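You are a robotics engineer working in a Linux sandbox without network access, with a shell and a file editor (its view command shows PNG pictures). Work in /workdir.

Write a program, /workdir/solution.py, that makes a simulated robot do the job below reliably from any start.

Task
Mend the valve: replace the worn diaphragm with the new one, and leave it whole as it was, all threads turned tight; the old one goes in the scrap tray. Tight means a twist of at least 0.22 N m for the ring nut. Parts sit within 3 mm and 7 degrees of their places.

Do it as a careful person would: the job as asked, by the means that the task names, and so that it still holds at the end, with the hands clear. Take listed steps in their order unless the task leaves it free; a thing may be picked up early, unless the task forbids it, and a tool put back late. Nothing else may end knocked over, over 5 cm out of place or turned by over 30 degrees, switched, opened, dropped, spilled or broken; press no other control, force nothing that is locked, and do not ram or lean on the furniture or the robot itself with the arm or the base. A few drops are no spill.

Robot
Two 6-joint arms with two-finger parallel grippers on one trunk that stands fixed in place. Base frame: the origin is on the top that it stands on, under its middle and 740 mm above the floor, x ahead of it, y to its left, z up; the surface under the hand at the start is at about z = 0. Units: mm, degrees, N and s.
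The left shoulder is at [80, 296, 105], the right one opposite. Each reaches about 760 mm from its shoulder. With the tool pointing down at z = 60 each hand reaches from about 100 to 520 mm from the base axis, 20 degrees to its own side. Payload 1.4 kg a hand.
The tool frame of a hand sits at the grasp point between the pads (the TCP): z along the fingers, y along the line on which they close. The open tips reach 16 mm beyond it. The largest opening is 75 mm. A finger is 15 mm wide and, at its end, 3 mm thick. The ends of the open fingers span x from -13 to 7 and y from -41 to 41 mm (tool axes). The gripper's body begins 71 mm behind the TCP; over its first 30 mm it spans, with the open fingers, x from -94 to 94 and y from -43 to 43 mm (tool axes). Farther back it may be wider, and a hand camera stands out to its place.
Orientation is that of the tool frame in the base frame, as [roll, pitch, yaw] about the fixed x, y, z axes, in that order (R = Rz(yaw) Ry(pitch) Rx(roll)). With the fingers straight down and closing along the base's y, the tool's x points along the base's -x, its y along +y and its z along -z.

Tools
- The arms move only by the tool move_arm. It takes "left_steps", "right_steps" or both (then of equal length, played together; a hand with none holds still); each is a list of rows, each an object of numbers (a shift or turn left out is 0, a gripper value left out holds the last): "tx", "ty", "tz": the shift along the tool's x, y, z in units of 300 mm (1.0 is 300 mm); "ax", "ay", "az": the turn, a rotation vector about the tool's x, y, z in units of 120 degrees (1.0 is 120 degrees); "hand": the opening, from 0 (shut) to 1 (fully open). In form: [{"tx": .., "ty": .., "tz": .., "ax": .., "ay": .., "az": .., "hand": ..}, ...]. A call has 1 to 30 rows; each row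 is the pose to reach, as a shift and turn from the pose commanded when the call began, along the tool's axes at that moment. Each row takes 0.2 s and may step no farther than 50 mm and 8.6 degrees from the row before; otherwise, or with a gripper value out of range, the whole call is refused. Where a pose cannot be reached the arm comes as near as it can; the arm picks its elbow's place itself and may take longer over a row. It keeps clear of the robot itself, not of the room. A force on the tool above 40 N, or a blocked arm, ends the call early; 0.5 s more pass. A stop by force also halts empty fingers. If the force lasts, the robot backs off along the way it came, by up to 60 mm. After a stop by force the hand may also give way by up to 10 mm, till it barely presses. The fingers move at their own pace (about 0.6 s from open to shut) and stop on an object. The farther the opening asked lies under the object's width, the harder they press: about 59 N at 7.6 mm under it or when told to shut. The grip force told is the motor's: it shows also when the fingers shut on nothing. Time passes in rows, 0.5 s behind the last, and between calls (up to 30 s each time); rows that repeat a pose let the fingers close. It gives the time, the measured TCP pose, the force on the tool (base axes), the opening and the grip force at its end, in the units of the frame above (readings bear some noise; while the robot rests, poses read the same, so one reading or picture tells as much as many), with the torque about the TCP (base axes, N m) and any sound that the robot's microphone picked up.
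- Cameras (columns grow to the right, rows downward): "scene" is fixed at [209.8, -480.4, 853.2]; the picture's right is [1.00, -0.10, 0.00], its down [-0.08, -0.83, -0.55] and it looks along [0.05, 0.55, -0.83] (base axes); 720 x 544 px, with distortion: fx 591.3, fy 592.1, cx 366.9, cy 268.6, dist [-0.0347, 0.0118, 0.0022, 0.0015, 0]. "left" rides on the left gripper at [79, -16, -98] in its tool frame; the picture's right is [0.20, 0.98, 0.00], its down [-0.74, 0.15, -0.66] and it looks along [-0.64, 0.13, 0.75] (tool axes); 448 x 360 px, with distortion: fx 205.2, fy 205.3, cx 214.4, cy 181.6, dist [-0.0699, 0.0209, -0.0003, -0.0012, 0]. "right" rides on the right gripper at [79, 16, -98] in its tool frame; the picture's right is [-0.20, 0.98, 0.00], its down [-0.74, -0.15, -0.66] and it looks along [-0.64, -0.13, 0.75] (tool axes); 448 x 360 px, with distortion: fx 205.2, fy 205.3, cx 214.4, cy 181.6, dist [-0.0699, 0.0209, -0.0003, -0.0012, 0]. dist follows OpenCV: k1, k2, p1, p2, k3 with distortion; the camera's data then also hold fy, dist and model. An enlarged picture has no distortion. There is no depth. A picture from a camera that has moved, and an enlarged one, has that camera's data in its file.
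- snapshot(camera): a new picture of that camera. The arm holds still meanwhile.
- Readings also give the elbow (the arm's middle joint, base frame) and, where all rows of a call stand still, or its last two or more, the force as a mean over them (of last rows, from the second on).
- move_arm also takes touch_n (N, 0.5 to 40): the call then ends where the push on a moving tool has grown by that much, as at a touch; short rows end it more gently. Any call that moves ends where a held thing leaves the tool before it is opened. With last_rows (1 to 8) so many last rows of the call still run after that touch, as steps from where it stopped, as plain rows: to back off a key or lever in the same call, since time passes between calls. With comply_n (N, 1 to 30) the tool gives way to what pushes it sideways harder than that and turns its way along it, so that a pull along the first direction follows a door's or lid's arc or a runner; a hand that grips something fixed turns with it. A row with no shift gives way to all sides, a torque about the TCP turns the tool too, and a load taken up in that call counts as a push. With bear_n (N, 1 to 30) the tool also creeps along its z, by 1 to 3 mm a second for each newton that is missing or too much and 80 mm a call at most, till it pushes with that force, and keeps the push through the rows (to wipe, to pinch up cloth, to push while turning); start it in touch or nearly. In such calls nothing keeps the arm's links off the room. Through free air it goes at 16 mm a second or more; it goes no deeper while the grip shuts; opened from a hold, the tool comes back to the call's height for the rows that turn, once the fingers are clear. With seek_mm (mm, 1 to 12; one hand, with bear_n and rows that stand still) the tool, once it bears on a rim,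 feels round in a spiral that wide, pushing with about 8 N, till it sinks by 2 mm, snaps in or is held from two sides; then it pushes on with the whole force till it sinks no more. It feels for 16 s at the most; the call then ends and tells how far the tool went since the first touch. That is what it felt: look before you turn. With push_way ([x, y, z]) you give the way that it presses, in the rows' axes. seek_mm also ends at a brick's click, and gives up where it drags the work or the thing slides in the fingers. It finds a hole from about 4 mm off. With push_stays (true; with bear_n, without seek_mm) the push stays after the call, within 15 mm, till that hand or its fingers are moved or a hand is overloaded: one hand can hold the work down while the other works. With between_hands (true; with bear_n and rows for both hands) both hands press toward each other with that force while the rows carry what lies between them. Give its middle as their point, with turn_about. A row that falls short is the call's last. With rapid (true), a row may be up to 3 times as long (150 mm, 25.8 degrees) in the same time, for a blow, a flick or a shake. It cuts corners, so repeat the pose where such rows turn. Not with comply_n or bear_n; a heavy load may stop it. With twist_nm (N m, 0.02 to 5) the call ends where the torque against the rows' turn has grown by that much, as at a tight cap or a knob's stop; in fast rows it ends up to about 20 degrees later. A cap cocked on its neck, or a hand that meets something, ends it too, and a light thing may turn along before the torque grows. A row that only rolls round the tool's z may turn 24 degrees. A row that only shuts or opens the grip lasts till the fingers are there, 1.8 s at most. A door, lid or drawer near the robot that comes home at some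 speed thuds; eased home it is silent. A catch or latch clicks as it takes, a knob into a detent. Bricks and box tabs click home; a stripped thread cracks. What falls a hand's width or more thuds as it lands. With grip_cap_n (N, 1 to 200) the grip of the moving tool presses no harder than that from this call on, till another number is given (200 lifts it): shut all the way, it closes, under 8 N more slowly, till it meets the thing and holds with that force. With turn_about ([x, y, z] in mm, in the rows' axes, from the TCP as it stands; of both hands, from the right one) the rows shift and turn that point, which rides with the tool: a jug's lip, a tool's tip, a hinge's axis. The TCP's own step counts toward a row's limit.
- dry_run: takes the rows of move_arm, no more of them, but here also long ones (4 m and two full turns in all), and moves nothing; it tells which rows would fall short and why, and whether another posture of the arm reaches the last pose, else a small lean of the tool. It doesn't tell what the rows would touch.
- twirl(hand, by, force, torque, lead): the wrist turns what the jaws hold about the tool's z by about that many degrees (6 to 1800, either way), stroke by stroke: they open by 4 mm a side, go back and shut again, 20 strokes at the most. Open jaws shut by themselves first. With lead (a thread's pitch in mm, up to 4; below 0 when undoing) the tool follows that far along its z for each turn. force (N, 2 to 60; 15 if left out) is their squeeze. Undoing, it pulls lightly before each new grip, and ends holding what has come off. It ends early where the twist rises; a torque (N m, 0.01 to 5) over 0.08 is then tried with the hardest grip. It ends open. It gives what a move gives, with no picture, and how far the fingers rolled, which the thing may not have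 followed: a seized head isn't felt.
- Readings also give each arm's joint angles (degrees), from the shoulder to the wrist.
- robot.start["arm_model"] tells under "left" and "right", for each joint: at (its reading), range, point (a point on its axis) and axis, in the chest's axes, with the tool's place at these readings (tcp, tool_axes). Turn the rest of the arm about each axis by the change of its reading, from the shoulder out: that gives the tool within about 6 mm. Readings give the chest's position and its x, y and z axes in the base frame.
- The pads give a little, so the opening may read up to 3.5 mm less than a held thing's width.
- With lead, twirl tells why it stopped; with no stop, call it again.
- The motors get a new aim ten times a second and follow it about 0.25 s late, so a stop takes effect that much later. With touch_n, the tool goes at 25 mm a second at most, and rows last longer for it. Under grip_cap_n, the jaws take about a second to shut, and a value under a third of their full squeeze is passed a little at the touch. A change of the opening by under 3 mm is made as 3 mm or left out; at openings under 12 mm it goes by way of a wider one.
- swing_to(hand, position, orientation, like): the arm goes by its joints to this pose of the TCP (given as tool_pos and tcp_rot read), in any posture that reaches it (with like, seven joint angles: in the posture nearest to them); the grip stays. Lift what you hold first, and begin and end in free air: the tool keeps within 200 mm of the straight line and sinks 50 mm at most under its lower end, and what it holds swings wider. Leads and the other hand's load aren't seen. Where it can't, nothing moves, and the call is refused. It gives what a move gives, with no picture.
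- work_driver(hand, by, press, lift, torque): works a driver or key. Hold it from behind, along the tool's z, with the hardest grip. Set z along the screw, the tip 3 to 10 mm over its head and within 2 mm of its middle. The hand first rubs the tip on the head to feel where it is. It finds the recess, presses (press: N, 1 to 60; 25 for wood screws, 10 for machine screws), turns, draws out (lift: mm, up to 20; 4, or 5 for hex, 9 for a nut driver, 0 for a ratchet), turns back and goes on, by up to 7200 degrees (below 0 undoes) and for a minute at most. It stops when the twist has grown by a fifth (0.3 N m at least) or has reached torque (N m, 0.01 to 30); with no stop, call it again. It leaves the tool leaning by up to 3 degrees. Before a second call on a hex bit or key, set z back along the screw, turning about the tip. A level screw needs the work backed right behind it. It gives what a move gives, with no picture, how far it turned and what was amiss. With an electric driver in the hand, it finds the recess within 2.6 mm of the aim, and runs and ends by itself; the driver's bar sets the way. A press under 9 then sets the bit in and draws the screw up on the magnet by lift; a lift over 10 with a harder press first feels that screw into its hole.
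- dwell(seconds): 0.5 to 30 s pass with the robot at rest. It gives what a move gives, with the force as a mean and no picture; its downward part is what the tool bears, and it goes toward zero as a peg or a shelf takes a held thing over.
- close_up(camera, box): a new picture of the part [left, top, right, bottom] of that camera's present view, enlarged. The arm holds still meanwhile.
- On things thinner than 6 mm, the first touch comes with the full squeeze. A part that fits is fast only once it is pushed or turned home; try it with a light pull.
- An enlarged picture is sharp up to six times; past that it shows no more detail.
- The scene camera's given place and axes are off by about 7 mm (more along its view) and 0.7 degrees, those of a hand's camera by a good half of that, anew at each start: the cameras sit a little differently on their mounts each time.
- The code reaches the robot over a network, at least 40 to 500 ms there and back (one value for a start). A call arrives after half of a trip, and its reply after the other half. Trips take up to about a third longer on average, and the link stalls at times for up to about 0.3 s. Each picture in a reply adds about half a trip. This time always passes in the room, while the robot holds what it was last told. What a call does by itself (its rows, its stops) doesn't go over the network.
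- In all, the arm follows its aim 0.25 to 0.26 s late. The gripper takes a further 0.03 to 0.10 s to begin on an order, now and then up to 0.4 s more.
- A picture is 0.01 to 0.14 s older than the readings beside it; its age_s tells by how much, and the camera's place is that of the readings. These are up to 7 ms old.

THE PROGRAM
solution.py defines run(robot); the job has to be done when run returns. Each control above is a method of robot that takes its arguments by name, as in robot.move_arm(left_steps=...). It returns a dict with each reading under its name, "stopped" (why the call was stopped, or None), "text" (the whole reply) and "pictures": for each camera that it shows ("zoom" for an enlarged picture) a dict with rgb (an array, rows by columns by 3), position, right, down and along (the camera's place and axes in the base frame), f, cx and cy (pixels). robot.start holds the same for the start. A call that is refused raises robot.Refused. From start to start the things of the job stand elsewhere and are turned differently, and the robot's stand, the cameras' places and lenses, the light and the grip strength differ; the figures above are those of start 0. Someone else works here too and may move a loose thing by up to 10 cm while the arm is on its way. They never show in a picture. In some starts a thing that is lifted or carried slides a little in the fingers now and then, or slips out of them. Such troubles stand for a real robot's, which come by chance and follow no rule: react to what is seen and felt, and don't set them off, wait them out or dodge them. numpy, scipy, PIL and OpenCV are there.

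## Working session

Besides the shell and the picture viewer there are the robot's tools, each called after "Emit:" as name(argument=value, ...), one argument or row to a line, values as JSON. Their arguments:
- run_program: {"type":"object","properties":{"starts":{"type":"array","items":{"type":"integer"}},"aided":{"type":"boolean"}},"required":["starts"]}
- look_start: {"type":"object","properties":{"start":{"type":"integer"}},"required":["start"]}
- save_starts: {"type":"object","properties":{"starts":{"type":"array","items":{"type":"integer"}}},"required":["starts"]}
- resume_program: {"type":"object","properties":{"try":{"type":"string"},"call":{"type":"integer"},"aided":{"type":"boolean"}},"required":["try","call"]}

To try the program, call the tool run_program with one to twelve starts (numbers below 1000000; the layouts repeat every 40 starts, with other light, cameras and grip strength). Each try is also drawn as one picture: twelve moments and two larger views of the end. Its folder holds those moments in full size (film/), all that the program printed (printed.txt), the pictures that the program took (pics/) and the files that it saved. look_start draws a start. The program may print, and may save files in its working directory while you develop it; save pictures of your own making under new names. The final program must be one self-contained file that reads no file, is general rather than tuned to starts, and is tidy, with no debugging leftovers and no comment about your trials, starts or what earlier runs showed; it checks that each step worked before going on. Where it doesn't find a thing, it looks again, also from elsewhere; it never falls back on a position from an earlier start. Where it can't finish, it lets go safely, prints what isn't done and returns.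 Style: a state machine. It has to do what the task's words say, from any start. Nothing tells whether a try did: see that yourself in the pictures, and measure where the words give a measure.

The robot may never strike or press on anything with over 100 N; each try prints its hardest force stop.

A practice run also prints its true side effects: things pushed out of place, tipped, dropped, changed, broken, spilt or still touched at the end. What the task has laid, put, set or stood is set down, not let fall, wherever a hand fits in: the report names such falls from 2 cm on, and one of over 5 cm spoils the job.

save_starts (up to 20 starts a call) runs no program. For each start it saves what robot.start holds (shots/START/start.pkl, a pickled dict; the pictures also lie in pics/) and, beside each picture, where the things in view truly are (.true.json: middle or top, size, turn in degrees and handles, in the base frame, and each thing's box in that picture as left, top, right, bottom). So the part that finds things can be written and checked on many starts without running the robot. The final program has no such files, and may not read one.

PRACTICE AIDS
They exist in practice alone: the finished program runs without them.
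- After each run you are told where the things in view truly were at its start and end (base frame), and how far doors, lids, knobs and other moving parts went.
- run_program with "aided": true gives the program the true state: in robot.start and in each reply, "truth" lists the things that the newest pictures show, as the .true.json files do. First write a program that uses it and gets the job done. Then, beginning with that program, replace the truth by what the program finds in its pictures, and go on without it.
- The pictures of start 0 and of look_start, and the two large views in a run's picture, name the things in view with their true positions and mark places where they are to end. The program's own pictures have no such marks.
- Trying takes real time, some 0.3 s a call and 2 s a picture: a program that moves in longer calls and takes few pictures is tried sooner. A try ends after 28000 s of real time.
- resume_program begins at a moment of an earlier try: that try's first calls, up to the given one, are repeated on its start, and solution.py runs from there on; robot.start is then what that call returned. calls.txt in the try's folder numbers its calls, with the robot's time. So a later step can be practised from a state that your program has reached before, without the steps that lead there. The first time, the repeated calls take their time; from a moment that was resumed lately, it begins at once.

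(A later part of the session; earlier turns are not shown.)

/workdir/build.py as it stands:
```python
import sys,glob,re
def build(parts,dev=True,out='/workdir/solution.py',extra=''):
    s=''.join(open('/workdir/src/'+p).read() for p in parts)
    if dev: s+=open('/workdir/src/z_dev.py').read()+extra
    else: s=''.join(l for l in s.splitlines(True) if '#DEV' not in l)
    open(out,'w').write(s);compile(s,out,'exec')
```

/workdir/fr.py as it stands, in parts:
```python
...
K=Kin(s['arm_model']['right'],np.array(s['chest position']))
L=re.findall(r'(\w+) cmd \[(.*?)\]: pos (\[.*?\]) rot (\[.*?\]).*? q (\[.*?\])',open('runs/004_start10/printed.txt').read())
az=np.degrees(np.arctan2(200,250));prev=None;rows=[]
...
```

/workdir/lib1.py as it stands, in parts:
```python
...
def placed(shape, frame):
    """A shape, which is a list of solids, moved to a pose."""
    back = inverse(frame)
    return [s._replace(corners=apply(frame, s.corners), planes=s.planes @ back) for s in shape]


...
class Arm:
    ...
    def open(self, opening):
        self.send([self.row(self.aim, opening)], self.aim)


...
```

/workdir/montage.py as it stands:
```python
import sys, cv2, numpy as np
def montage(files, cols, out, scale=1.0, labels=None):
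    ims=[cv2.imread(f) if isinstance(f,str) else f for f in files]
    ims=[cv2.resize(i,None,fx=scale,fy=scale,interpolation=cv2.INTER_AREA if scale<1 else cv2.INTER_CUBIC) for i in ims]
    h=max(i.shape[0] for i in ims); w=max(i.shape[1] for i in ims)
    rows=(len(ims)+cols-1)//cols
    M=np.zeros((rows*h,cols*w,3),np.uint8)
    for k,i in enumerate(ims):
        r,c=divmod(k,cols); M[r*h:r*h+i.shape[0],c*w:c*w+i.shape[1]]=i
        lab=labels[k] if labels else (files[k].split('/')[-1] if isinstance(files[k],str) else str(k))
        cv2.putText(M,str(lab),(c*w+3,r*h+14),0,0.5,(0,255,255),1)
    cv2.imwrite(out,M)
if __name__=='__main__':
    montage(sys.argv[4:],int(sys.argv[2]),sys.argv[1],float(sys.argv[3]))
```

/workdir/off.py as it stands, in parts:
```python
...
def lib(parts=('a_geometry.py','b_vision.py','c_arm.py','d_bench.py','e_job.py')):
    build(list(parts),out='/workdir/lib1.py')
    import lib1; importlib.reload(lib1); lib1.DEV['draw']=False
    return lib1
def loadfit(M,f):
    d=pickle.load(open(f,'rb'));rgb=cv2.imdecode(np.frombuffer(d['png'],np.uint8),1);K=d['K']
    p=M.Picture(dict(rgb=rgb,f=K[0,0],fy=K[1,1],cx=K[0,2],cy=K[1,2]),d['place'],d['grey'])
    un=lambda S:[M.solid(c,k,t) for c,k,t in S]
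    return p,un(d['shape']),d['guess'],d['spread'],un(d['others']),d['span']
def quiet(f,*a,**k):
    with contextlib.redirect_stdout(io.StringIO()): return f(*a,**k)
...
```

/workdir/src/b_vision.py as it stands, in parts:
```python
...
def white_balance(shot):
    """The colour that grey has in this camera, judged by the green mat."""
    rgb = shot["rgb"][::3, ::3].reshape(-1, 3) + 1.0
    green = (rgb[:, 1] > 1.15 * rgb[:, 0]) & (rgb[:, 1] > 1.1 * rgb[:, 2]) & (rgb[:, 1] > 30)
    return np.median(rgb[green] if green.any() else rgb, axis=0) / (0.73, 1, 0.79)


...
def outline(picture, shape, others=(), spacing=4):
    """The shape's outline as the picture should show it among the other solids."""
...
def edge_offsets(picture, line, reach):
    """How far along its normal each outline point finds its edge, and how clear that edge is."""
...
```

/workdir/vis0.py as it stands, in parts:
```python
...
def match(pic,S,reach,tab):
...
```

```bash
cd /workdir && cat > lg.py <<'E'
"""lg.py run [from_call to_call] [-f: with fits] [-t: with truth] [-w width]"""
import sys,re,glob
a=[x for x in sys.argv[1:] if not x.startswith('-')];fl=[x for x in sys.argv[1:] if x.startswith('-')]
d=sorted(glob.glob('/workdir/runs/*'+a[0]))[-1]
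lo,hi=(int(a[1]),int(a[2])) if len(a)>2 else (0,10**9)
call=0
for l in open(d+'/printed.txt'):
    l=l.rstrip()
    m=re.match(r'#(\d+)',l) or re.match(r'=== STATE \w+ call (\d+)',l)
    if m: call=int(m[1])
    if not lo<=call<=hi: continue
    s=l.strip()
    if s.startswith('fit') and '-f' not in fl: continue
    if s.startswith('TRUTH') and '-t' not in fl: continue
    if '-s' in fl and (s.startswith('#') or s.startswith('spot')): continue
    l=re.sub(r' sd \[.*','',l) if '-d' not in fl else l
    l=re.sub(r"\{'(\w+)': ([\d.]+)\}",r'\1=\2',l).replace('array','')
    l=re.sub(r'STOP stopped in row (\d+) \(\w+ hand\): (.{0,38}).*',r'STOP r\1 \2',l)
    if '-l' not in fl: l=re.sub(r' lag \[[^\]]*\]','',l)
    if '-m' not in fl: l=re.sub(r' F \[[^,]*,[^,]*, ([^\]]*)\] M \[[^,]*,[^,]*, ([^\]]*)\]',r' Fz \1 Mz \2',l)
    print(re.sub(r' +',' ',l).replace('[ ','[')[:200])
E
python3 lg.py 019_start39 0 160 -f -t | grep -v "fit.*spot"
```

```text
=== STATE SURVEY call 0 real -0 error [('left', ([0., 0., 0., 0., 0., 0.])), ('right', ([0., 0., 0., 0., 0., 0.]))]
 TRUTH new diaphragm ([233.0, 83.0, 13.0], 0) -37.0
 TRUTH air cylinder ([310.0, 200.0, 107.0], 0) -90.0
 TRUTH ring nut ([310.0, 200.0, 72.0], 0) -90.0
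 TRUTH scrap tray ([370.0, -130.0, 16.0], 0) -90.0
 TRUTH leaflet ([500.0, 287.0, 133.0], 0) -92.0
#1 [4] l go<cross<go_home n15 : at [170.4 456.5 188.1] Fz -1.8 Mz 0.07 w 75.0 g 0.1
#2 [7] r go<cross<go_home n15 : at [173.1 -457.4 191.3] Fz 2.4 Mz 0.05 w 75.0 g 0.1
 fit 1 calibrate n 137 inl 0.96 x [-2.94 0.37 -3.49 -0.03 0.02 0.04]
 fit 2 calibrate n 131 inl 0.95 x [0.26 -4.76 1.99 -0.02 0.02 0.03]
 spot scene valve [273. 196. -0.] -> (([281.7, 183. , 3.1]), 0.1, -1) score 0.54
#7 [16] l go<cross<travel n24 : at [156.4 136. 188.6] Fz 0.4 Mz -0.01 w 75.0 g 0.1
 spot left valve [300. 198. -0.] -> (([308.5, 194.6, -0.2]), 1.1, 0) score 0.87
#10 [24] l go<cross<go_home n24 : at [168.8 456.3 188.6] Fz 0.1 Mz 0.05 w 75.0 g 0.0
#11 [29] r go<cross<travel n24 : at [146.7 -127.8 189.5] Fz 1.3 Mz -0.06 w 75.0 g 0.0
 spot right valve [340. 278. -0.] -> (([322.3, 255.2, 14. ]), 3.0, 2) score 0.48
#14 [36] r go<cross<go_home n24 : at [170.7 -456.8 191.1] Fz 1.4 Mz 0.04 w 75.0 g 0.1
#15 [40] l go<cross<travel n16 : at [234.9 226.9 188.6] Fz -1.4 Mz -0.03 w 75.0 g 0.1
 spot left valve [305. 199. -0.] -> (([312.2, 198.1, 0.3]), 0.3, 0) score 0.90
#18 [44] l go<cross<travel n7 : at [155.8 135.7 190.2] Fz 1.1 Mz 0.03 w 75.0 g 0.0
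 spot left scrap tray [373. -132. 0.] -> (([371.4, -134.9, 4.8]), 0.6, 90) score 0.79
 spot left new diaphragm [228. 82. -0.] -> (([233.5, 76.5, -0.3]), 0.5, 0) score 1.00
#22 [48] l go<cross<travel n9 : at [248.6 283.6 188.8] Fz 0.0 Mz 0.04 w 75.0 g 0.1
#24 [51] l go<cross<travel n9 : at [182.8 444.9 189.7] Fz -2.2 Mz -0.06 w 75.0 g 0.1
#26 [57] r go<cross<travel n24 : at [155.3 -134.3 189.4] Fz 1.0 Mz 0.0 w 75.0 g 0.0
#28 [60] r go<cross<travel n10 : at [245.6 -281.3 188.5] Fz 0.0 Mz 0.11 w 75.0 g 0.0
#30 [63] r go<cross<travel n10 : at [183.2 -445.8 191.1] Fz 0.7 Mz 0.07 w 75.0 g 0.1
Done: things found
=== STATE UNDO_NUT call 31 real 87 error [('left', ([0. , -0. , 0. , 0.1, 0.3, 0. ])), ('right', ([0., 0., 0., 0., 0., 0.]))]
 things [('valve body', ([312., 199., 0.]), 0), ('scrap tray', ([371., -135., 5.]), 90), ('new diaphragm', ([233., 77., -0.]), 0)]
#32 [67] l go<cross<travel n14 : at [307.1 201.2 182.6] Fz -2.9 Mz 0.07 w 75.0 g 0.0
 fit 34 measure n 313 inl 0.94 x [-0.12 -1.02 -0.2 -0.17 -0.28 -0.08]
#34 [71] l go<straddled<__enter__ n14 touch_n=15: at [313.9 199. 119. ] Fz -0.9 Mz -0.1 w 75.0 g 0.0
 fit 35 measure n 334 inl 0.83 x [-1.52 0.81 -0.17 0.09 0.04 0.17]
#36 [73] l settle<straddled<__enter__ n1 : at [312.1 198.9 112.7] Fz 3.0 Mz -0.02 w 75.0 g 0.1
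#37 [74] l shift<glide<straddled n4 touch_n=15: at [311.4 199.1 100.2] Fz -0.1 Mz -0.04 w 75.0 g 0.0
#38 [76] l shift<glide<straddled n4 touch_n=15: at [311.2 198.9 89.3] Fz 1.4 Mz -0.01 w 75.0 g 0.1
 fit 36 measure n 312 inl 0.93 x [-0.25 -0.66 -0.36 0.11 -0.16 -0.1 ]
#40 [77] l roll<release<where n1 : at [311.6 199.7 89.6] Fz 1.1 Mz -0.07 w 75.0 g 0.0
 fit 37 measure n 312 inl 0.94 x [-0.01 -0.01 -0.05 -0.02 -0.05 0.01]
 fit 38 measure n 145 inl 0.77 x [0.09 0.09 -2.71 -0.16 0.15 -0. ]
 note nut [311.62 198.8 63.29] 0.21817264555893853
#43 [80] l roll<release<grip n5 : at [311.7 199.5 85.3] Fz 1.6 Mz 0.06 w 75.0 g 0.0
#44 [82] l grip<grip<undo n1 grip_cap_n=40: at [312.1 198.9 85.3] Fz 0.7 Mz 0.08 w 53.4 g 35.5
 TRUTH ring nut ([310.0, 200.0, 73.0], 0) 18.0
#45 [84] l roll<undo<<lambda> n6 : at [313.2 199.5 84.6] Fz -0.1 Mz -0.15 w 53.4 g 35.3
#46 [84] l shift<undo<<lambda> n1 : at [313.3 199.7 84.6] Fz 0.5 Mz -0.14 w 53.4 g 35.5
#47 [86] l roll<undo<<lambda> n6 : at [313.8 201.1 85.4] Fz 1.2 Mz -0.09 w 53.4 g 34.9
#48 [87] l shift<undo<<lambda> n1 : at [313.7 201.2 85.4] Fz 1.9 Mz -0.1 w 53.4 g 35.1
#49 [89] l open<release<grip n1 : at [313.7 201.2 85.2] Fz 0.0 Mz 0.0 w 72.5 g 0.0
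#50 [92] l roll<release<grip n10 : at [313.3 199.4 86.6] Fz 1.0 Mz 0.06 w 72.5 g 0.1
#51 [92] l settle<grip<undo n1 : at [310.3 199.6 83.3] Fz 2.1 Mz -0.05 w 72.5 g 0.0
#52 [93] l settle<grip<undo n1 : at [309.8 198.8 82.6] Fz 0.0 Mz 0.01 w 72.5 g 0.0
#53 [95] l grip<grip<undo n1 grip_cap_n=25: at [311.5 197.5 82.4] Fz 0.1 Mz -0.01 w 52.9 g 22.8
 TRUTH ring nut ([310.0, 200.0, 74.0], 0) -124.0
#54 [97] l roll<undo<<lambda> n6 : at [313.4 198.8 82.1] Fz 0.0 Mz -0.1 w 52.9 g 22.9
#55 [98] l shift<undo<<lambda> n1 : at [313.5 199.2 82.2] Fz -0.1 Mz -0.06 w 52.9 g 22.6
#56 [100] l roll<undo<<lambda> n6 : at [313.3 200.8 82.9] Fz 1.1 Mz -0.12 w 52.9 g 22.5
#57 [101] l shift<undo<<lambda> n1 : at [313.3 200.8 82.9] Fz 2.3 Mz -0.09 w 52.9 g 22.3
#58 [102] l open<release<grip n1 : at [313.4 201.2 82.7] Fz -0.7 Mz -0.04 w 72.0 g 0.0
#59 [105] l roll<release<grip n11 : at [312.5 198.4 83.9] Fz 1.9 Mz 0.05 w 72.0 g 0.1
#60 [107] l grip<grip<undo n1 grip_cap_n=25: at [311.7 197.8 83.7] Fz 0.3 Mz 0.0 w 53.6 g 22.3
 TRUTH ring nut ([310.0, 200.0, 75.0], 0) 96.0
#61 [109] l roll<undo<<lambda> n6 : at [312.8 199. 83. ] Fz -0.4 Mz -0.12 w 53.6 g 22.2
#62 [110] l shift<undo<<lambda> n1 : at [313.1 199.3 83. ] Fz 0.0 Mz -0.09 w 53.6 g 22.2
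#63 [112] l roll<undo<<lambda> n6 : at [313.3 200. 83.9] Fz 1.9 Mz -0.13 w 53.4 g 22.6
#64 [113] l shift<undo<<lambda> n1 : at [313.3 199.9 83.9] Fz 2.0 Mz -0.12 w 53.4 g 22.4
#65 [115] l open<release<grip n1 : at [313.5 200.3 83.7] Fz 0.4 Mz -0.05 w 72.5 g 0.1
#66 [118] l roll<release<grip n11 : at [311.9 198.1 85. ] Fz 2.0 Mz 0.07 w 72.5 g 0.1
#67 [119] l grip<grip<undo n1 grip_cap_n=25: at [311.7 197.7 84.9] Fz 1.2 Mz 0.06 w 53.8 g 22.8
#68 [121] l roll<undo<<lambda> n6 : at [313.3 199.2 84.2] Fz 0.3 Mz -0.13 w 53.8 g 23.5
#69 [122] l shift<undo<<lambda> n1 : at [313.2 199.1 84.2] Fz 0.1 Mz -0.1 w 53.8 g 23.0
 TRUTH ring nut ([310.0, 200.0, 76.0], 0) 67.0
#70 [124] l roll<undo<<lambda> n6 : at [313.4 200.4 85. ] Fz 2.3 Mz -0.06 w 53.6 g 22.2
#71 [125] l shift<undo<<lambda> n1 : at [313.4 200.5 85. ] Fz 1.3 Mz -0.06 w 53.6 g 22.6
#72 [126] l open<release<grip n1 : at [313.2 199.6 85.1] Fz 0.2 Mz -0.07 w 71.8 g 0.0
#73 [129] l roll<release<grip n10 : at [313.3 197.3 86.2] Fz 0.1 Mz 0.09 w 71.8 g 0.0
#74 [130] l settle<grip<undo n1 : at [310.1 199.5 84.5] Fz 1.2 Mz 0.07 w 71.8 g 0.1
#75 [131] l settle<grip<undo n1 : at [310.3 199.9 84.5] Fz -1.1 Mz 0.06 w 71.8 g 0.0
#76 [133] l grip<grip<undo n1 grip_cap_n=25: at [311.7 198. 84.5] Fz -0.1 Mz 0.01 w 53.6 g 22.6
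#77 [134] l roll<undo<<lambda> n6 : at [313.1 199.2 83.7] Fz -0.5 Mz -0.11 w 53.6 g 22.5
#78 [135] l shift<undo<<lambda> n1 : at [313.1 199.2 83.8] Fz -0.1 Mz -0.09 w 53.6 g 22.7
 TRUTH ring nut ([310.0, 200.0, 77.0], 0) -75.0
#79 [137] l roll<undo<<lambda> n6 : at [313.7 200.8 84.6] Fz 2.1 Mz -0.08 w 53.6 g 22.1
#80 [138] l shift<undo<<lambda> n1 : at [313.5 200.4 84.6] Fz 0.0 Mz -0.07 w 53.6 g 22.1
#81 [140] l open<release<grip n1 : at [313.7 200.6 84.3] Fz 0.4 Mz 0.0 w 72.5 g 0.1
#82 [142] l roll<release<grip n10 : at [311.6 197.7 85.9] Fz 0.1 Mz 0.08 w 72.5 g 0.0
#83 [144] l grip<grip<undo n1 grip_cap_n=25: at [311.6 197.6 85.8] Fz 1.0 Mz 0.03 w 53.1 g 23.4
#84 [146] l roll<undo<<lambda> n6 : at [313.3 199.3 85.1] Fz -0.2 Mz -0.15 w 52.9 g 23.5
#85 [148] l shift<is_free<undo n3 : at [313.1 199.4 85.9] Fz -12.0 Mz -0.07 w 53.1 g 23.1
#86 [149] l shift<is_free<undo n3 : at [314.1 198.9 85.1] Fz 0.4 Mz -0.05 w 52.9 g 23.2
 note rise 0.7999999999999972
#87 [150] l shift<undo<<lambda> n1 : at [314. 198.9 85.1] Fz 1.6 Mz -0.1 w 52.9 g 23.2
 TRUTH ring nut ([310.0, 200.0, 78.0], 0) 144.0
#88 [152] l roll<undo<<lambda> n6 : at [313.4 200. 85.7] Fz 1.6 Mz -0.12 w 53.1 g 23.0
#89 [153] l shift<is_free<undo n3 : at [312.3 201. 86.5] Fz -12.0 Mz -0.07 w 52.9 g 23.1
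#90 [154] l shift<is_free<undo n3 : at [313.5 200.3 86.1] Fz 2.2 Mz -0.09 w 52.9 g 23.6
 note rise 0.7999999999999972
#91 [155] l shift<undo<<lambda> n1 : at [313.5 200.6 86. ] Fz 0.8 Mz -0.04 w 52.9 g 22.8
#92 [157] l open<release<grip n1 : at [313.7 200.9 85.6] Fz 0.4 Mz 0.02 w 72.0 g 0.1
#93 [160] l roll<release<grip n11 : at [312.2 197.4 87.1] Fz 2.3 Mz 0.06 w 72.0 g 0.0
#94 [162] l grip<grip<undo n1 grip_cap_n=25: at [311.7 197.5 86.9] Fz 0.6 Mz 0.03 w 53.6 g 22.0
#95 [164] l roll<undo<<lambda> n6 : at [313.2 199.2 86.4] Fz -0.1 Mz -0.11 w 53.6 g 22.4
#96 [165] l shift<is_free<undo n3 : at [313.1 199.5 86.9] Fz -9.6 Mz -0.09 w 53.6 g 22.4
#97 [166] l shift<is_free<undo n3 : at [314. 199.2 86.2] Fz 0.4 Mz -0.09 w 53.6 g 21.8
 note rise 0.5
#98 [167] l shift<undo<<lambda> n1 : at [313.7 199.1 86.3] Fz -0.3 Mz -0.08 w 53.6 g 22.3
 TRUTH ring nut ([310.0, 200.0, 79.0], 1) 3.0
#99 [169] l roll<undo<<lambda> n6 : at [313.3 200.3 87.3] Fz 0.3 Mz -0.09 w 53.6 g 22.3
 TRUTH air cylinder ([309.0, 200.0, 107.0], 0) -89.0
 TRUTH ring nut ([308.0, 200.0, 86.0], 1) 4.0
#100 [170] l shift<is_free<undo n3 : at [311.1 201. 95.2] Fz -2.4 Mz -0.05 w 53.6 g 22.2
 TRUTH ring nut ([308.0, 200.0, 79.0], 1) 4.0
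#101 [172] l shift<is_free<undo n3 : at [311.9 201.5 87.4] Fz 2.2 Mz 0.03 w 53.6 g 22.1
 note rise 7.900000000000006
 TRUTH ring nut ([310.0, 200.0, 78.0], 0) 4.0
#102 [173] l open<release<straddled n1 : at [311.4 200.9 87.7] Fz 1.5 Mz -0.04 w 71.5 g 0.1
#103 [175] l roll<release<straddled n6 : at [309.5 200.7 87.1] Fz -3.4 Mz 0.08 w 71.5 g 0.1
#104 [177] l go<straddled<__exit__ n9 : at [311.8 197.9 181.5] Fz -1.1 Mz 0.1 w 71.5 g 0.1
Done: ring nut undone
=== STATE LIFT_CYLINDER call 104 real 251 error [('left', ([2.4, 1.7, 0.8, -0.1, 0.7, -0. ])), ('right', ([0., 0., 0., 0., 0., 0.]))]
#105 [178] l go<cross<travel n2 : at [310.4 197.5 184.9] Fz 0.6 Mz -0.01 w 67.6 g 0.1
 fit 39 measure n 326 inl 0.94 x [1.03 -0.51 1.18 -0.31 0.11 -0.11]
#107 [182] l go<pick<fetch n13 touch_n=15: at [307.2 198.1 123.9] Fz 2.1 Mz 0.07 w 67.6 g 0.0
 fit 40 measure n 316 inl 0.94 x [0.36 0.54 -0.37 -0.06 -0.11 0.26]
#109 [184] l shift<pick<fetch n3 touch_n=15: at [309.1 198.4 111.4] Fz 2.6 Mz 0.1 w 67.6 g 0.1
#110 [186] l grip<pick<fetch n1 grip_cap_n=25: at [309.7 199.1 110.3] Fz 1.3 Mz -0.02 w 36.6 g 21.4
 TRUTH air cylinder ([308.0, 200.0, 119.0], 0) -89.0
 TRUTH ring nut ([309.0, 200.0, 84.0], 0) 3.0
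#111 [188] l shift<glide<pick n5 touch_n=20: at [309.2 199.3 122.6] Fz -5.3 Mz 0.02 w 36.6 g 21.7
 TRUTH air cylinder ([307.0, 201.0, 141.0], 0) -89.0
 TRUTH ring nut ([308.0, 201.0, 106.0], 0) 3.0
#112 [190] l shift<glide<pick n6 touch_n=20: at [308. 200. 144.1] Fz -5.4 Mz 0.0 w 36.6 g 21.6
 TRUTH air cylinder ([309.0, 200.0, 164.0], 0) -89.0
 TRUTH ring nut ([310.0, 200.0, 129.0], 0) 3.0
#113 [192] l shift<glide<pick n6 touch_n=20: at [309.5 200. 167. ] Fz -4.2 Mz 0.05 w 36.6 g 22.5
 TRUTH air cylinder ([309.0, 200.0, 182.0], 0) -89.0
 TRUTH ring nut ([310.0, 200.0, 147.0], 0) 3.0
#114 [194] l shift<glide<pick n5 touch_n=20: at [310.1 200.1 185.4] Fz -3.0 Mz 0.02 w 36.6 g 21.7
 TRUTH valve piston ([309.0, 200.0, 91.0], 0) -89.0
 TRUTH return spring ([309.0, 200.0, 112.0], 0) -90.0
 TRUTH worn diaphragm ([310.0, 200.0, 75.0], 0) -90.0
 fit 41 measure n 182 inl 0.65 x [-0.11 0.34 -0.03 0.41 -1.15 0. ]
 TRUTH air cylinder ([306.0, 357.0, 83.0], 2) -54.0
 TRUTH ring nut ([306.0, 357.0, 48.0], 2) 38.0
#116 [197] l go<cross<travel n10 : at [306.6 358.7 85.7] Fz -1.0 Mz -0.04 w 36.6 g 21.4
 TRUTH air cylinder ([308.0, 358.0, 71.0], 2) -54.0
 TRUTH ring nut ([308.0, 358.0, 36.0], 2) 38.0
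#117 [198] l go<cross<travel n1 : at [308.2 359.4 74.1] Fz 1.4 Mz -0.02 w 36.6 g 22.1
 fit 42 measure n 182 inl 0.80 x [-0.02 -0. -0.08 0.07 -0.03 0. ]
 TRUTH air cylinder ([309.0, 358.0, 53.0], 2) -54.0
 TRUTH ring nut ([309.0, 358.0, 18.0], 2) 38.0
#119 [200] l go<set_down<park n2 : at [308.5 359.5 55.5] Fz 0.5 Mz 0.02 w 36.6 g 21.5
 TRUTH air cylinder ([310.0, 358.0, 38.0], 1) -53.0
 TRUTH ring nut ([309.0, 358.0, 9.0], 0) 38.0
#120 [202] l shift<set_down<park n13 touch_n=6: at [309.8 359.8 40.2] Fz 0.5 Mz -0.02 w 36.6 g 22.2 STOP r9 the force on the tool changed by as mu
 TRUTH air cylinder ([309.0, 358.0, 37.0], 0) -53.0
#121 [203] l open<let_go<set_down n1 : at [309.8 359.7 40.2] Fz 0.7 Mz 0.02 w 66.5 g 0.1
#122 [205] l shift<let_go<set_down n8 : at [308.4 359.3 109. ] Fz -4.6 Mz 0.05 w 66.5 g 0.0
 fit 43 measure n 197 inl 0.93 x [-0.56 0.51 -0.02 0.52 0.61 0. ]
Done: air cylinder taken off
=== STATE LIFT_PISTON call 123 real 301 error [('left', ([1.3, 0.2, 0. , 0.3, 0.8, -0.2])), ('right', ([0., 0., 0., 0., 0., 0.]))]
#124 [208] l go<cross<travel n9 : at [307.2 200.8 168.2] Fz -0.1 Mz -0.02 w 50.6 g 0.0
 fit 44 measure n 348 inl 0.93 x [-0.34 0.35 0.2 0.26 0.11 -0.12]
#126 [212] l go<pick<fetch n12 touch_n=15: at [308.7 199.9 112.6] Fz 2.0 Mz 0.01 w 50.6 g 0.0
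 fit 45 measure n 322 inl 0.98 x [-0.18 -0.68 -0.37 -0.08 -0.18 -0.05]
#128 [214] l shift<pick<fetch n4 touch_n=15: at [308.6 199.8 96.4] Fz 0.5 Mz 0.03 w 50.6 g 0.0
#129 [216] l grip<pick<fetch n1 grip_cap_n=25: at [309.1 199.7 95. ] Fz 1.2 Mz -0.04 w 27.6 g 22.5
 TRUTH valve piston ([308.0, 201.0, 96.0], 0) -89.0
 TRUTH return spring ([308.0, 201.0, 117.0], 0) -89.0
 TRUTH worn diaphragm ([309.0, 201.0, 76.0], 4) -90.0
#130 [218] l shift<glide<pick n3 touch_n=20: at [307.7 200.9 100.4] Fz -2.5 Mz 0.03 w 27.6 g 22.7
 TRUTH valve piston ([308.0, 201.0, 114.0], 1) -90.0
 TRUTH return spring ([308.0, 201.0, 135.0], 1) -90.0
 TRUTH worn diaphragm ([309.0, 200.0, 75.0], 0) -90.0
#131 [219] l shift<glide<pick n5 touch_n=20: at [307.8 200.3 118.9] Fz -3.4 Mz -0.03 w 27.6 g 22.7
 fit 46 measure n 147 inl 0.68 x [-0.09 0.19 0.05 -0.22 0.5 -0. ]
 TRUTH valve piston ([345.0, 49.0, 52.0], 1) -109.0
 TRUTH return spring ([346.0, 49.0, 73.0], 1) -109.0
#133 [223] l go<cross<travel n10 : at [344.1 46.9 57.1] Fz -2.6 Mz 0.02 w 27.6 g 22.9
 TRUTH valve piston ([348.0, 45.0, 45.0], 1) -109.0
 TRUTH return spring ([348.0, 45.0, 66.0], 1) -109.0
#134 [224] l go<cross<travel n1 : at [346.6 42.7 50.8] Fz -0.6 Mz 0.02 w 27.6 g 23.4
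 fit 47 measure n 146 inl 0.77 x [0.27 0.08 -0.21 0.07 -0.07 -0. ]
 TRUTH valve piston ([352.0, 41.0, 32.0], 0) -109.0
 TRUTH return spring ([352.0, 41.0, 53.0], 0) -109.0
#136 [225] l go<set_down<park n2 : at [350.3 38.8 37.5] Fz 0.5 Mz -0.02 w 27.6 g 22.4
 TRUTH valve piston ([351.0, 42.0, 15.0], 0) -109.0
 TRUTH return spring ([351.0, 42.0, 36.0], 0) -109.0
#137 [228] l shift<set_down<park n14 touch_n=6: at [349.9 39.3 20.5] Fz -0.5 Mz -0.01 w 27.6 g 22.6 STOP r9 the force on the tool changed by as mu
#138 [229] l open<let_go<set_down n1 : at [350.1 39.4 20.5] Fz -1.0 Mz 0.01 w 50.6 g 0.1
#139 [231] l shift<let_go<set_down n8 : at [349.5 39.9 82.8] Fz -3.2 Mz -0.03 w 50.6 g 0.1
 fit 48 measure n 167 inl 0.70 x [-0.35 -0.11 0.55 -0.15 0.29 -0. ]
Done: piston and spring taken out
=== STATE SCRAP_DIAPHRAGM call 140 real 339 error [('left', ([1.5, 1.2, 0.2, 0.1, 0.8, 0. ])), ('right', ([0., 0., 0., 0., 0., 0.]))]
#141 [234] l go<cross<travel n9 : at [309.4 197. 132.9] Fz -0.4 Mz 0.08 w 30.6 g 0.0
 fit 49 measure n 289 inl 0.91 x [0.45 0.18 0.89 -0.21 -0.14 0.12]
#143 [236] l go<pick<fetch n6 touch_n=15: at [309.6 199. 105. ] Fz 2.8 Mz 0.04 w 30.6 g 0.0
 fit 50 measure n 354 inl 0.84 x [1.18 0.26 0.19 -0.03 0.07 0.19]
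#145 [238] l shift<pick<fetch n4 touch_n=15: at [308.5 200. 89.9] Fz 2.4 Mz 0.06 w 30.6 g 0.1
 TRUTH worn diaphragm ([310.0, 201.0, 75.0], 0) -90.0
#146 [240] l grip<pick<fetch n1 grip_cap_n=25: at [308.3 200.5 88.5] Fz 2.3 Mz 0.03 w 12.9 g 17.8
 TRUTH worn diaphragm ([308.0, 201.0, 87.0], 1) -90.0
#147 [242] l shift<glide<pick n6 touch_n=20: at [307.2 201. 100.9] Fz -2.6 Mz -0.02 w 12.9 g 23.7
 fit 51 measure n 130 inl 0.82 x [0.89 0.37 -0.92 0.02 0.51 -0. ]
 TRUTH worn diaphragm ([307.0, 202.0, 99.0], 1) -90.0
#149 [243] l go<cross<travel n1 : at [306.4 201.5 112.8] Fz -3.3 Mz 0.03 w 12.9 g 23.8
 TRUTH worn diaphragm ([373.0, -126.0, 77.0], 1) -122.0
#150 [248] l go<cross<travel n17 : at [368.8 -128.7 93.7] Fz -3.6 Mz -0.02 w 12.9 g 23.9
 fit 52 measure n 191 inl 0.64 x [-1.21 3.51 -1.3 0.1 -0.2 -0.29]
 TRUTH worn diaphragm ([370.0, -129.0, 69.0], 1) -122.0
#152 [249] l go<scrap<<lambda> n2 : at [365.7 -132.3 85.5] Fz 1.0 Mz -0.05 w 12.9 g 23.9
 fit 53 measure n 133 inl 0.81 x [0.05 0.01 0.09 -0.12 0.46 -0. ]
 TRUTH worn diaphragm ([369.0, -130.0, 29.0], 1) -122.0
#154 [251] l go<set_down<scrap n4 : at [365.2 -133.3 46.1] Fz 0.3 Mz 0.02 w 12.9 g 23.8
 TRUTH worn diaphragm ([370.0, -131.0, 17.0], 1) -122.0
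#155 [253] l shift<set_down<scrap n12 touch_n=6: at [365.9 -133.9 34.6] Fz -0.7 Mz -0.04 w 12.9 g 23.1 STOP r8 the force on the tool changed by as mu
 TRUTH worn diaphragm ([370.0, -131.0, 17.0], 0) -122.0
#156 [254] l open<let_go<set_down n1 : at [364.7 -132.7 33.8] Fz -1.3 Mz -0.03 w 29.9 g 0.1
#157 [256] l shift<let_go<set_down n4 : at [365. -132.4 68.3] Fz -2.4 Mz 0.01 w 29.9 g 0.0
```

```bash
cd /workdir && python3 lg.py 019_start0 0 260 -f -t -s | grep -v "fit.*spot" | grep -v TRUTH | head -70; python3 lg.py 019_start0 150 215 -f -t | head -90
```

```text
=== STATE SURVEY call 0 real -0 error [('left', ([0., 0., 0., 0., 0., 0.])), ('right', ([0., 0., 0., 0., 0., 0.]))]
 fit 1 calibrate n 131 inl 0.80 x [2.44 0.5 4.01 0.05 0. -0.04]
 fit 2 calibrate n 136 inl 0.95 x [1.84 2. -1.79 0.02 0.01 -0. ]
Done: things found
=== STATE UNDO_NUT call 27 real 74 error [('left', ([-0. , -0. , 3.4, 1.2, -2.4, 0. ])), ('right', ([0. , -0. , -4. , 1.4, 2.5, -0. ]))]
 things [('valve body', ([313., 109., 0.]), 1), ('scrap tray', ([380., -215., 2.]), 91), ('new diaphragm', ([323., 230., -2.]), 0)]
 fit 28 measure n 285 inl 0.88 x [-2.04 -2.9 1.47 0.08 0.3 0.05]
 fit 29 measure n 288 inl 0.90 x [-1.34 0.4 2.32 -0.04 -0.14 0.24]
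 fit 30 measure n 271 inl 0.87 x [-0.1 -0.35 0.19 0.11 -0.16 -0. ]
 fit 31 measure n 273 inl 0.87 x [-0. 0.07 -0. -0.04 0.01 -0. ]
 fit 32 measure n 144 inl 0.94 x [-0.28 0.02 -2.17 0.21 -0.21 0. ]
 note nut [313.16 109.58 63.83] 0.2969358362070466
 note rise 0.5
 note rise 0.9000000000000057
 note rise 0.5999999999999943
 note rise 0.8999999999999915
 note rise 6.5
Done: ring nut undone
=== STATE LIFT_CYLINDER call 101 real 237 error [('left', ([0.6, 4.3, -0.6, 1.1, -2.5, -0.3])), ('right', ([0. , -0. , -4. , 1.4, 2.5, -0. ]))]
 fit 33 measure n 282 inl 0.90 x [1.02 0.04 -2.48 -0.21 0.16 -0.23]
 fit 34 measure n 305 inl 0.98 x [-0.17 -0.3 -0.37 0.05 -0.1 0.13]
 fit 35 measure n 167 inl 0.81 x [0.02 0.21 0.21 0.24 -1.3 0. ]
 fit 36 measure n 167 inl 0.93 x [-0.15 -0.04 0.06 0.15 -0.48 -0. ]
 fit 37 measure n 198 inl 0.93 x [-1.29 0.22 -0.09 0.37 0.16 -0. ]
Done: air cylinder taken off
=== STATE LIFT_PISTON call 120 real 292 error [('left', ([-0.2, 3.3, 2.2, 1.2, -2.4, -0.2])), ('right', ([0. , -0. , -4. , 1.4, 2.5, -0. ]))]
 fit 38 measure n 328 inl 0.92 x [0.9 1.59 -0.27 0.06 0.09 0.08]
 fit 39 measure n 332 inl 0.97 x [-0.25 -0.79 0.1 -0.05 -0.1 0.1 ]
 fit 40 measure n 146 inl 0.74 x [-0.15 0.14 0.26 -0.58 0.07 0. ]
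 fit 41 measure n 146 inl 0.74 x [0.03 0. -0.03 -0.13 0. 0. ]
 fit 42 measure n 165 inl 0.70 x [0.01 0.57 -0.23 0.18 -0.23 0. ]
Done: piston and spring taken out
=== STATE SCRAP_DIAPHRAGM call 138 real 330 error [('left', ([-0.3, 2.3, 2.4, 1.2, -2.4, -0.4])), ('right', ([0. , -0. , -4. , 1.4, 2.5, -0. ]))]
 fit 43 measure n 341 inl 0.97 x [0.09 -0.61 -0.2 -0.12 0.09 0.05]
 fit 44 measure n 338 inl 0.97 x [-0.66 -0.03 0.34 -0. -0.06 -0.16]
 fit 45 measure n 131 inl 0.95 x [0.83 0.1 -1.11 -0.34 0.8 0. ]
 fit 46 measure n 133 inl 0.96 x [0.05 0.02 -0.02 -0.07 0.07 0. ]
 fit 47 measure n 153 inl 0.95 x [-0.19 0.27 0.17 0.09 0.79 -0. ]
 fit 48 measure n 120 inl 0.62 x [-8.87 -13.89 -1.96 0.05 -0.18 -0. ]
 fit 49 measure n 176 inl 0.43 x [0.03 -0.18 0.56 0.11 0.03 -0. ]
 fit 52 measure n 117 inl 0.56 x [-0.38 7.35 4.51 -0.02 0.3 0. ]
 fit 53 measure n 174 inl 0.42 x [-1.2 -0.11 0.15 0.1 0.05 0. ]
 fit 56 measure n 118 inl 0.59 x [-0.59 7.65 4.83 -0.01 0.17 0. ]
 fit 57 measure n 175 inl 0.41 x [-0.84 -0.49 0.04 0.17 0.12 0. ]
 fit 60 measure n 118 inl 0.53 x [-0.08 7.33 4.52 -0.01 0.17 0. ]
 fit 63 measure n 118 inl 0.47 x [-0.28 7.41 4.41 0.07 0.13 -0. ]
 fit 65 measure n 120 inl 0.54 x [-1.43 0.33 0.26 -0.01 0.07 -0. ]
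Trouble: the worn diaphragm could not be fetched
=== STATE SCRAP_DIAPHRAGM call 202 real 418 error [('left', ([-0.1, 2.9, 2.3, 1.3, -2.4, -0.3])), ('right', ([0. , -0. , -4. , 1.4, 2.5, -0. ]))]
 fit 68 measure n 117 inl 0.69 x [-0.37 7.21 4.67 -0.01 0.33 0. ]
 fit 69 measure n 176 inl 0.39 x [-0.6 -0. 0.46 0.07 0.09 0. ]
 fit 72 measure n 118 inl 0.42 x [0.19 7.18 4.48 0.06 0.06 0. ]
 fit 75 measure n 118 inl 0.57 x [0. 7.19 4.39 -0.02 0.18 -0. ]
 fit 76 measure n 175 inl 0.42 x [-1.49 0.2 0.38 0.14 0.08 0. ]
 fit 79 measure n 118 inl 0.61 x [-0.21 7.56 4.52 -0.09 0.21 0. ]
 fit 80 measure n 174 inl 0.43 x [-1.55 -0.23 0.31 0.06 0.07 0. ]
 fit 83 measure n 119 inl 0.54 x [-0.76 7.61 4.57 0.01 0.14 -0. ]
 fit 85 measure n 120 inl 0.72 x [-0.68 -0.04 -0.14 -0.15 0.12 0. ]
 fit 86 measure n 175 inl 0.43 x [-0.74 0.12 0.38 0.08 0.05 0. ]
 fit 89 measure n 117 inl 0.58 x [-0.11 7.3 4.51 -0. 0.18 0. ]
 fit 90 measure n 175 inl 0.42 x [-1.47 0.23 0.3 0.11 0.12 0. ]
 fit 93 measure n 118 inl 0.64 x [-0.2 7.48 4.55 -0.02 0.17 0. ]
 fit 94 measure n 176 inl 0.41 x [-1.67 0.19 0.57 0.07 0.07 0. ]
Trouble: the worn diaphragm could not be fetched
#150 [244] l go<set_down<park n3 : at [129. -19.4 46.4] Fz 1.2 Mz 0.03 w 12.8 g 22.7
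 TRUTH worn diaphragm ([120.0, -35.0, 13.0], 1) -131.0
#151 [246] l shift<set_down<park n14 touch_n=6: at [129. -19.9 30.9] Fz 1.0 Mz 0.03 w 12.8 g 22.6 STOP r9 the force on the tool changed by as mu
 TRUTH worn diaphragm ([120.0, -34.0, 13.0], 0) -131.0
#152 [248] l open<let_go<set_down n1 : at [129.3 -19.4 30.9] Fz -0.5 Mz 0.01 w 29.8 g 0.0
#153 [249] l shift<let_go<set_down n4 : at [129.1 -16.9 63.8] Fz -3.0 Mz 0.03 w 29.8 g 0.0
 fit 47 measure n 153 inl 0.95 x [-0.19 0.27 0.17 0.09 0.79 -0. ]
#155 [255] l go<cross<go_home n24 : at [236. 369.8 157.1] Fz -3.9 Mz 0.07 w 29.8 g 0.0
#156 [258] l go<cross<go_home n8 : at [166.7 455.8 189.4] Fz -4.4 Mz 0.0 w 29.8 g 0.1
#157 [263] r go<cross<travel n24 : at [142.1 -128.8 131.3] Fz 0.9 Mz 0.04 w 30.4 g 0.0
#158 [265] r go<cross<travel n6 : at [129.3 -33.6 73.9] Fz -1.0 Mz -0.01 w 30.4 g 0.1
#159 [266] r go<cross<travel n1 : at [129.8 -29. 69.6] Fz -0.1 Mz 0.01 w 30.4 g 0.2
 fit 48 measure n 120 inl 0.62 x [-8.87 -13.89 -1.96 0.05 -0.18 -0. ]
#161 [269] r go<pick<fetch n7 touch_n=15: at [114.3 -19.9 44.8] Fz 1.7 Mz 0.05 w 30.4 g 0.0
 fit 49 measure n 176 inl 0.43 x [0.03 -0.18 0.56 0.11 0.03 -0. ]
 fit 50 spot n 145 inl 0.45 x [2.53 8.17 1.56 0.11 0.16 -0. ]
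 spot right worn diaphragm [112. -27. 0.] -> (([114.8, -19.1, 1.6]), 0.2, 0) score 0.45
 fit 51 spot n 237 inl 0.70 x [-0.33 6.07 -3.21 -0.11 -0.06 0. ]
 spot scene worn diaphragm [116. -32. 0.] -> (([116.1, -26.4, -3.2]), 0.1, 0) score 0.70
#167 [272] r go<cross<travel n1 : at [113. -22. 50.4] Fz -3.1 Mz 0.02 w 30.4 g 0.0
#168 [273] r go<cross<travel n2 : at [114.6 -28.4 60.6] Fz -2.1 Mz -0.09 w 30.4 g 0.1
 fit 52 measure n 117 inl 0.56 x [-0.38 7.35 4.51 -0.02 0.3 0. ]
#170 [275] r go<pick<fetch n5 touch_n=15: at [115.8 -18.7 47. ] Fz 1.4 Mz -0.01 w 30.4 g 0.0
 fit 53 measure n 174 inl 0.42 x [-1.2 -0.11 0.15 0.1 0.05 0. ]
 fit 54 spot n 143 inl 0.46 x [2. 8.19 1.38 0.05 0.22 0. ]
 spot right worn diaphragm [113. -27. 0.] -> (([114.5, -19.1, 1.4]), 0.2, 0) score 0.46
 fit 55 spot n 237 inl 0.75 x [-0.09 5.71 -3.23 -0.12 -0.03 0. ]
 spot scene worn diaphragm [116. -32. 0.] -> (([116.1, -26.4, -3.2]), 0.1, 0) score 0.75
#176 [278] r go<cross<travel n1 : at [114.8 -22.2 49.6] Fz -2.4 Mz 0.04 w 30.4 g 0.2
#177 [280] r go<cross<travel n2 : at [114.5 -27.7 61.4] Fz -3.7 Mz -0.02 w 30.4 g 0.1
 fit 56 measure n 118 inl 0.59 x [-0.59 7.65 4.83 -0.01 0.17 0. ]
#179 [282] r go<pick<fetch n5 touch_n=15: at [115.8 -19.2 47.4] Fz 2.2 Mz 0.0 w 30.4 g 0.1
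 fit 57 measure n 175 inl 0.41 x [-0.84 -0.49 0.04 0.17 0.12 0. ]
 fit 58 spot n 146 inl 0.47 x [2. 8.15 1.48 0.08 0.19 0. ]
 spot right worn diaphragm [113. -27. 0.] -> (([114.7, -19.1, 1.5]), 0.2, 0) score 0.47
 fit 59 spot n 237 inl 0.74 x [-0.2 5.76 -3.27 -0.12 -0.03 0. ]
 spot scene worn diaphragm [116. -32. 0.] -> (([116.1, -26.4, -3.3]), 0.1, 0) score 0.74
#185 [285] r go<cross<travel n1 : at [115.6 -21.8 51.9] Fz -3.1 Mz -0.05 w 30.4 g 0.1
#186 [286] r go<cross<travel n2 : at [115. -29.4 61.4] Fz -1.3 Mz -0.06 w 30.4 g 0.1
 fit 60 measure n 118 inl 0.53 x [-0.08 7.33 4.52 -0.01 0.17 0. ]
 fit 61 spot n 146 inl 0.51 x [3. 7.14 1.31 0.05 0.1 0. ]
 spot right worn diaphragm [113. -26. 0.] -> (([115.9, -19.1, 1.3]), 0.1, 0) score 0.51
 fit 62 spot n 235 inl 0.64 x [0.72 6.05 -3.11 -0.12 -0.07 0. ]
 spot scene worn diaphragm [115. -33. 0.] -> (([116.1, -26.5, -3.1]), 0.1, 0) score 0.64
#192 [290] r go<cross<travel n2 : at [114.9 -29.1 61.6] Fz -1.1 Mz 0.0 w 30.4 g 0.1
 fit 63 measure n 118 inl 0.47 x [-0.28 7.41 4.41 0.07 0.13 -0. ]
 fit 64 spot n 146 inl 0.57 x [2.97 7.16 1.2 -0.03 0.12 0. ]
 spot right worn diaphragm [113. -26. -0.] -> (([115.7, -19. , 1.2]), 0.1, 0) score 0.57
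#196 [292] r go<cross<travel n2 : at [115.4 -20.5 70.1] Fz -1.4 Mz 0.02 w 30.4 g 0.0
 fit 65 measure n 120 inl 0.54 x [-1.43 0.33 0.26 -0.01 0.07 -0. ]
 fit 66 spot n 145 inl 0.52 x [2.93 6.22 1.58 0.13 0.13 -0. ]
 spot right worn diaphragm [111. -25. -0.] -> (([114.3, -18.8, 1.6]), 0.2, 0) score 0.52
 fit 67 spot n 237 inl 0.76 x [0.16 5.34 -3.22 -0.14 -0.08 0. ]
 spot scene worn diaphragm [116. -32. 0.] -> (([116.1, -26.4, -3.2]), 0.2, 0) score 0.76
Trouble: the worn diaphragm could not be fetched
=== STATE SCRAP_DIAPHRAGM call 202 real 418 error [('left', ([-0.1, 2.9, 2.3, 1.3, -2.4, -0.3])), ('right', ([0. , -0. , -4. , 1.4, 2.5, -0. ]))]
#203 [296] r go<cross<travel n2 : at [116.1 -24. 69.5] Fz 1.1 Mz -0.05 w 30.4 g 0.1
 fit 68 measure n 117 inl 0.69 x [-0.37 7.21 4.67 -0.01 0.33 0. ]
#205 [299] r go<pick<fetch n6 touch_n=15: at [115.5 -22.6 45.5] Fz 1.4 Mz 0.01 w 30.4 g 0.1
 fit 69 measure n 176 inl 0.39 x [-0.6 -0. 0.46 0.07 0.09 0. ]
 fit 70 spot n 147 inl 0.41 x [2.36 7.66 1.92 0.07 0.18 0. ]
 spot right worn diaphragm [113. -27. 0.] -> (([115.1, -19.2, 1.9]), 0.2, 0) score 0.41
 fit 71 spot n 233 inl 0.71 x [0.36 6.08 -3.22 -0.12 -0.05 -0. ]
 spot scene worn diaphragm [116. -32. 0.] -> (([116.1, -26.4, -3.2]), 0.1, 0) score 0.71
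#211 [303] r go<cross<travel n1 : at [114.2 -26.2 49.9] Fz -3.3 Mz 0.07 w 30.4 g 0.1
#212 [304] r go<cross<travel n2 : at [115. -29.7 61.1] Fz -1.7 Mz -0.03 w 30.4 g 0.1
 fit 72 measure n 118 inl 0.42 x [0.19 7.18 4.48 0.06 0.06 0. ]
 fit 73 spot n 146 inl 0.48 x [2.92 7.1 1.26 0.05 0.08 0. ]
 spot right worn diaphragm [113. -26. 0.] -> (([116.2, -19.3, 1.3]), 0.1, 0) score 0.48
 fit 74 spot n 232 inl 0.67 x [0.81 6.06 -3.21 -0.13 -0.07 0. ]
 spot scene worn diaphragm [115. -32. 0.] -> (([116.1, -26.4, -3.2]), 0.1, 0) score 0.67
```

```bash
cd /workdir && R=runs/019_start0; python3 montage.py view/m.png 3 0.9 $R/fit047_measure.jpg $R/fit048_measure.jpg $R/fit049_measure.jpg $R/fit050_spot.jpg $R/fit040_measure.jpg $R/fit042_measure.jpg
```

```text
(no output)
```

View /workdir/view/m.png

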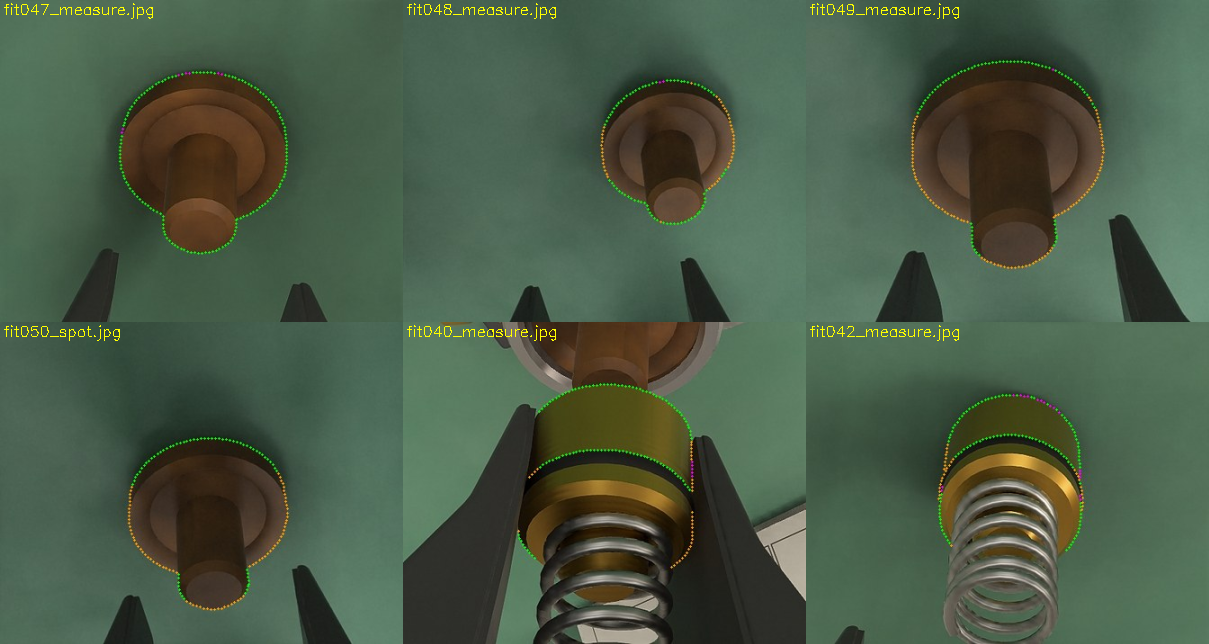

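```bash
cd /workdir && cat > t6.py <<'E'
from off import *
M=lib();np.set_printoptions(suppress=True,precision=2,linewidth=200)
for n in (47,48,49,50,51):
    p,sh,g,sp,ot,span=loadfit(M,f'runs/019_start0/fit{n:03d}.pkl')
    T,sc=quiet(M.locate,p,sh,g,sp,ot,span)
    line=M.outline(p,M.placed(sh,T),ot)
    off,cl=M.edge_offsets(p,line,3)
    get=lambda d:p.traits[tuple((line.pixels+d*line.normals).round().astype(int).T[::-1])]
    bad=cl<.25
    print(n,sc,'grey',p.grey,'balance here',M.white_balance(dict(rgb=p.raw)))
    for nm,m in (('good',~bad),('bad',bad)):
        if m.any(): print('   ',nm,m.sum(),'in',np.median(get(-4)[m],0),'out',np.median(get(4)[m],0))
E
python3 t6.py; sed -n 1,12p src/b_vision.py >/dev/null; python3 - <<'E'
import cv2,numpy as np
for f in ('runs/019_start0/pics/000_right.png','runs/019_start0/pics/000_left.png'):
    print(cv2.imread('/workdir/'+f).shape)
E
python3 montage.py view/m.png 3 1 runs/019_start0/pics/000_right.png $(ls runs/019_start0/pics/*right.png | sed -n '2p;5p;6p;7p') runs/019_start0/pics/000_left.png
```

```text
47 0.954248366013072 grey [127.4  124.   124.05] balance here [97.26 96.   94.94]
    good 153 in [ 0.38 -0.56 -0.73] out [-0.31 -0.26 -0.55]
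48 0.6166666666666667 grey [102.74 109.   110.13] balance here [105.48 103.   108.86]
    good 76 in [ 0.33 -0.43 -0.51] out [-0.24 -0.2  -0.17]
    bad 44 in [ 0.3  -0.28 -0.18] out [-0.23 -0.19 -0.23]
49 0.42613636363636365 grey [102.74 109.   110.13] balance here [115.07 111.   117.72]
    good 76 in [ 0.34 -0.48 -0.91] out [-0.25 -0.24 -0.75]
    bad 100 in [ 0.28 -0.23 -0.15] out [-0.21 -0.19  0.01]
50 0.4482758620689655 grey [102.74 109.   110.13] balance here [101.37  99.   103.8 ]
    good 65 in [ 0.34 -0.49 -1.05] out [-0.26 -0.24 -0.81]
    bad 80 in [ 0.28 -0.24 -0.26] out [-0.21 -0.19 -0.11]
51 0.7046413502109705 grey [126.03 126.   127.85] balance here [112.33 111.   111.39]
    good 180 in [ 0.3  -0.39 -0.56] out [-0.27 -0.24 -0.46]
    bad 56 in [ 0.17 -0.32 -0.74] out [-0.26 -0.22 -0.73]
(360, 448, 3)
(360, 448, 3)
```

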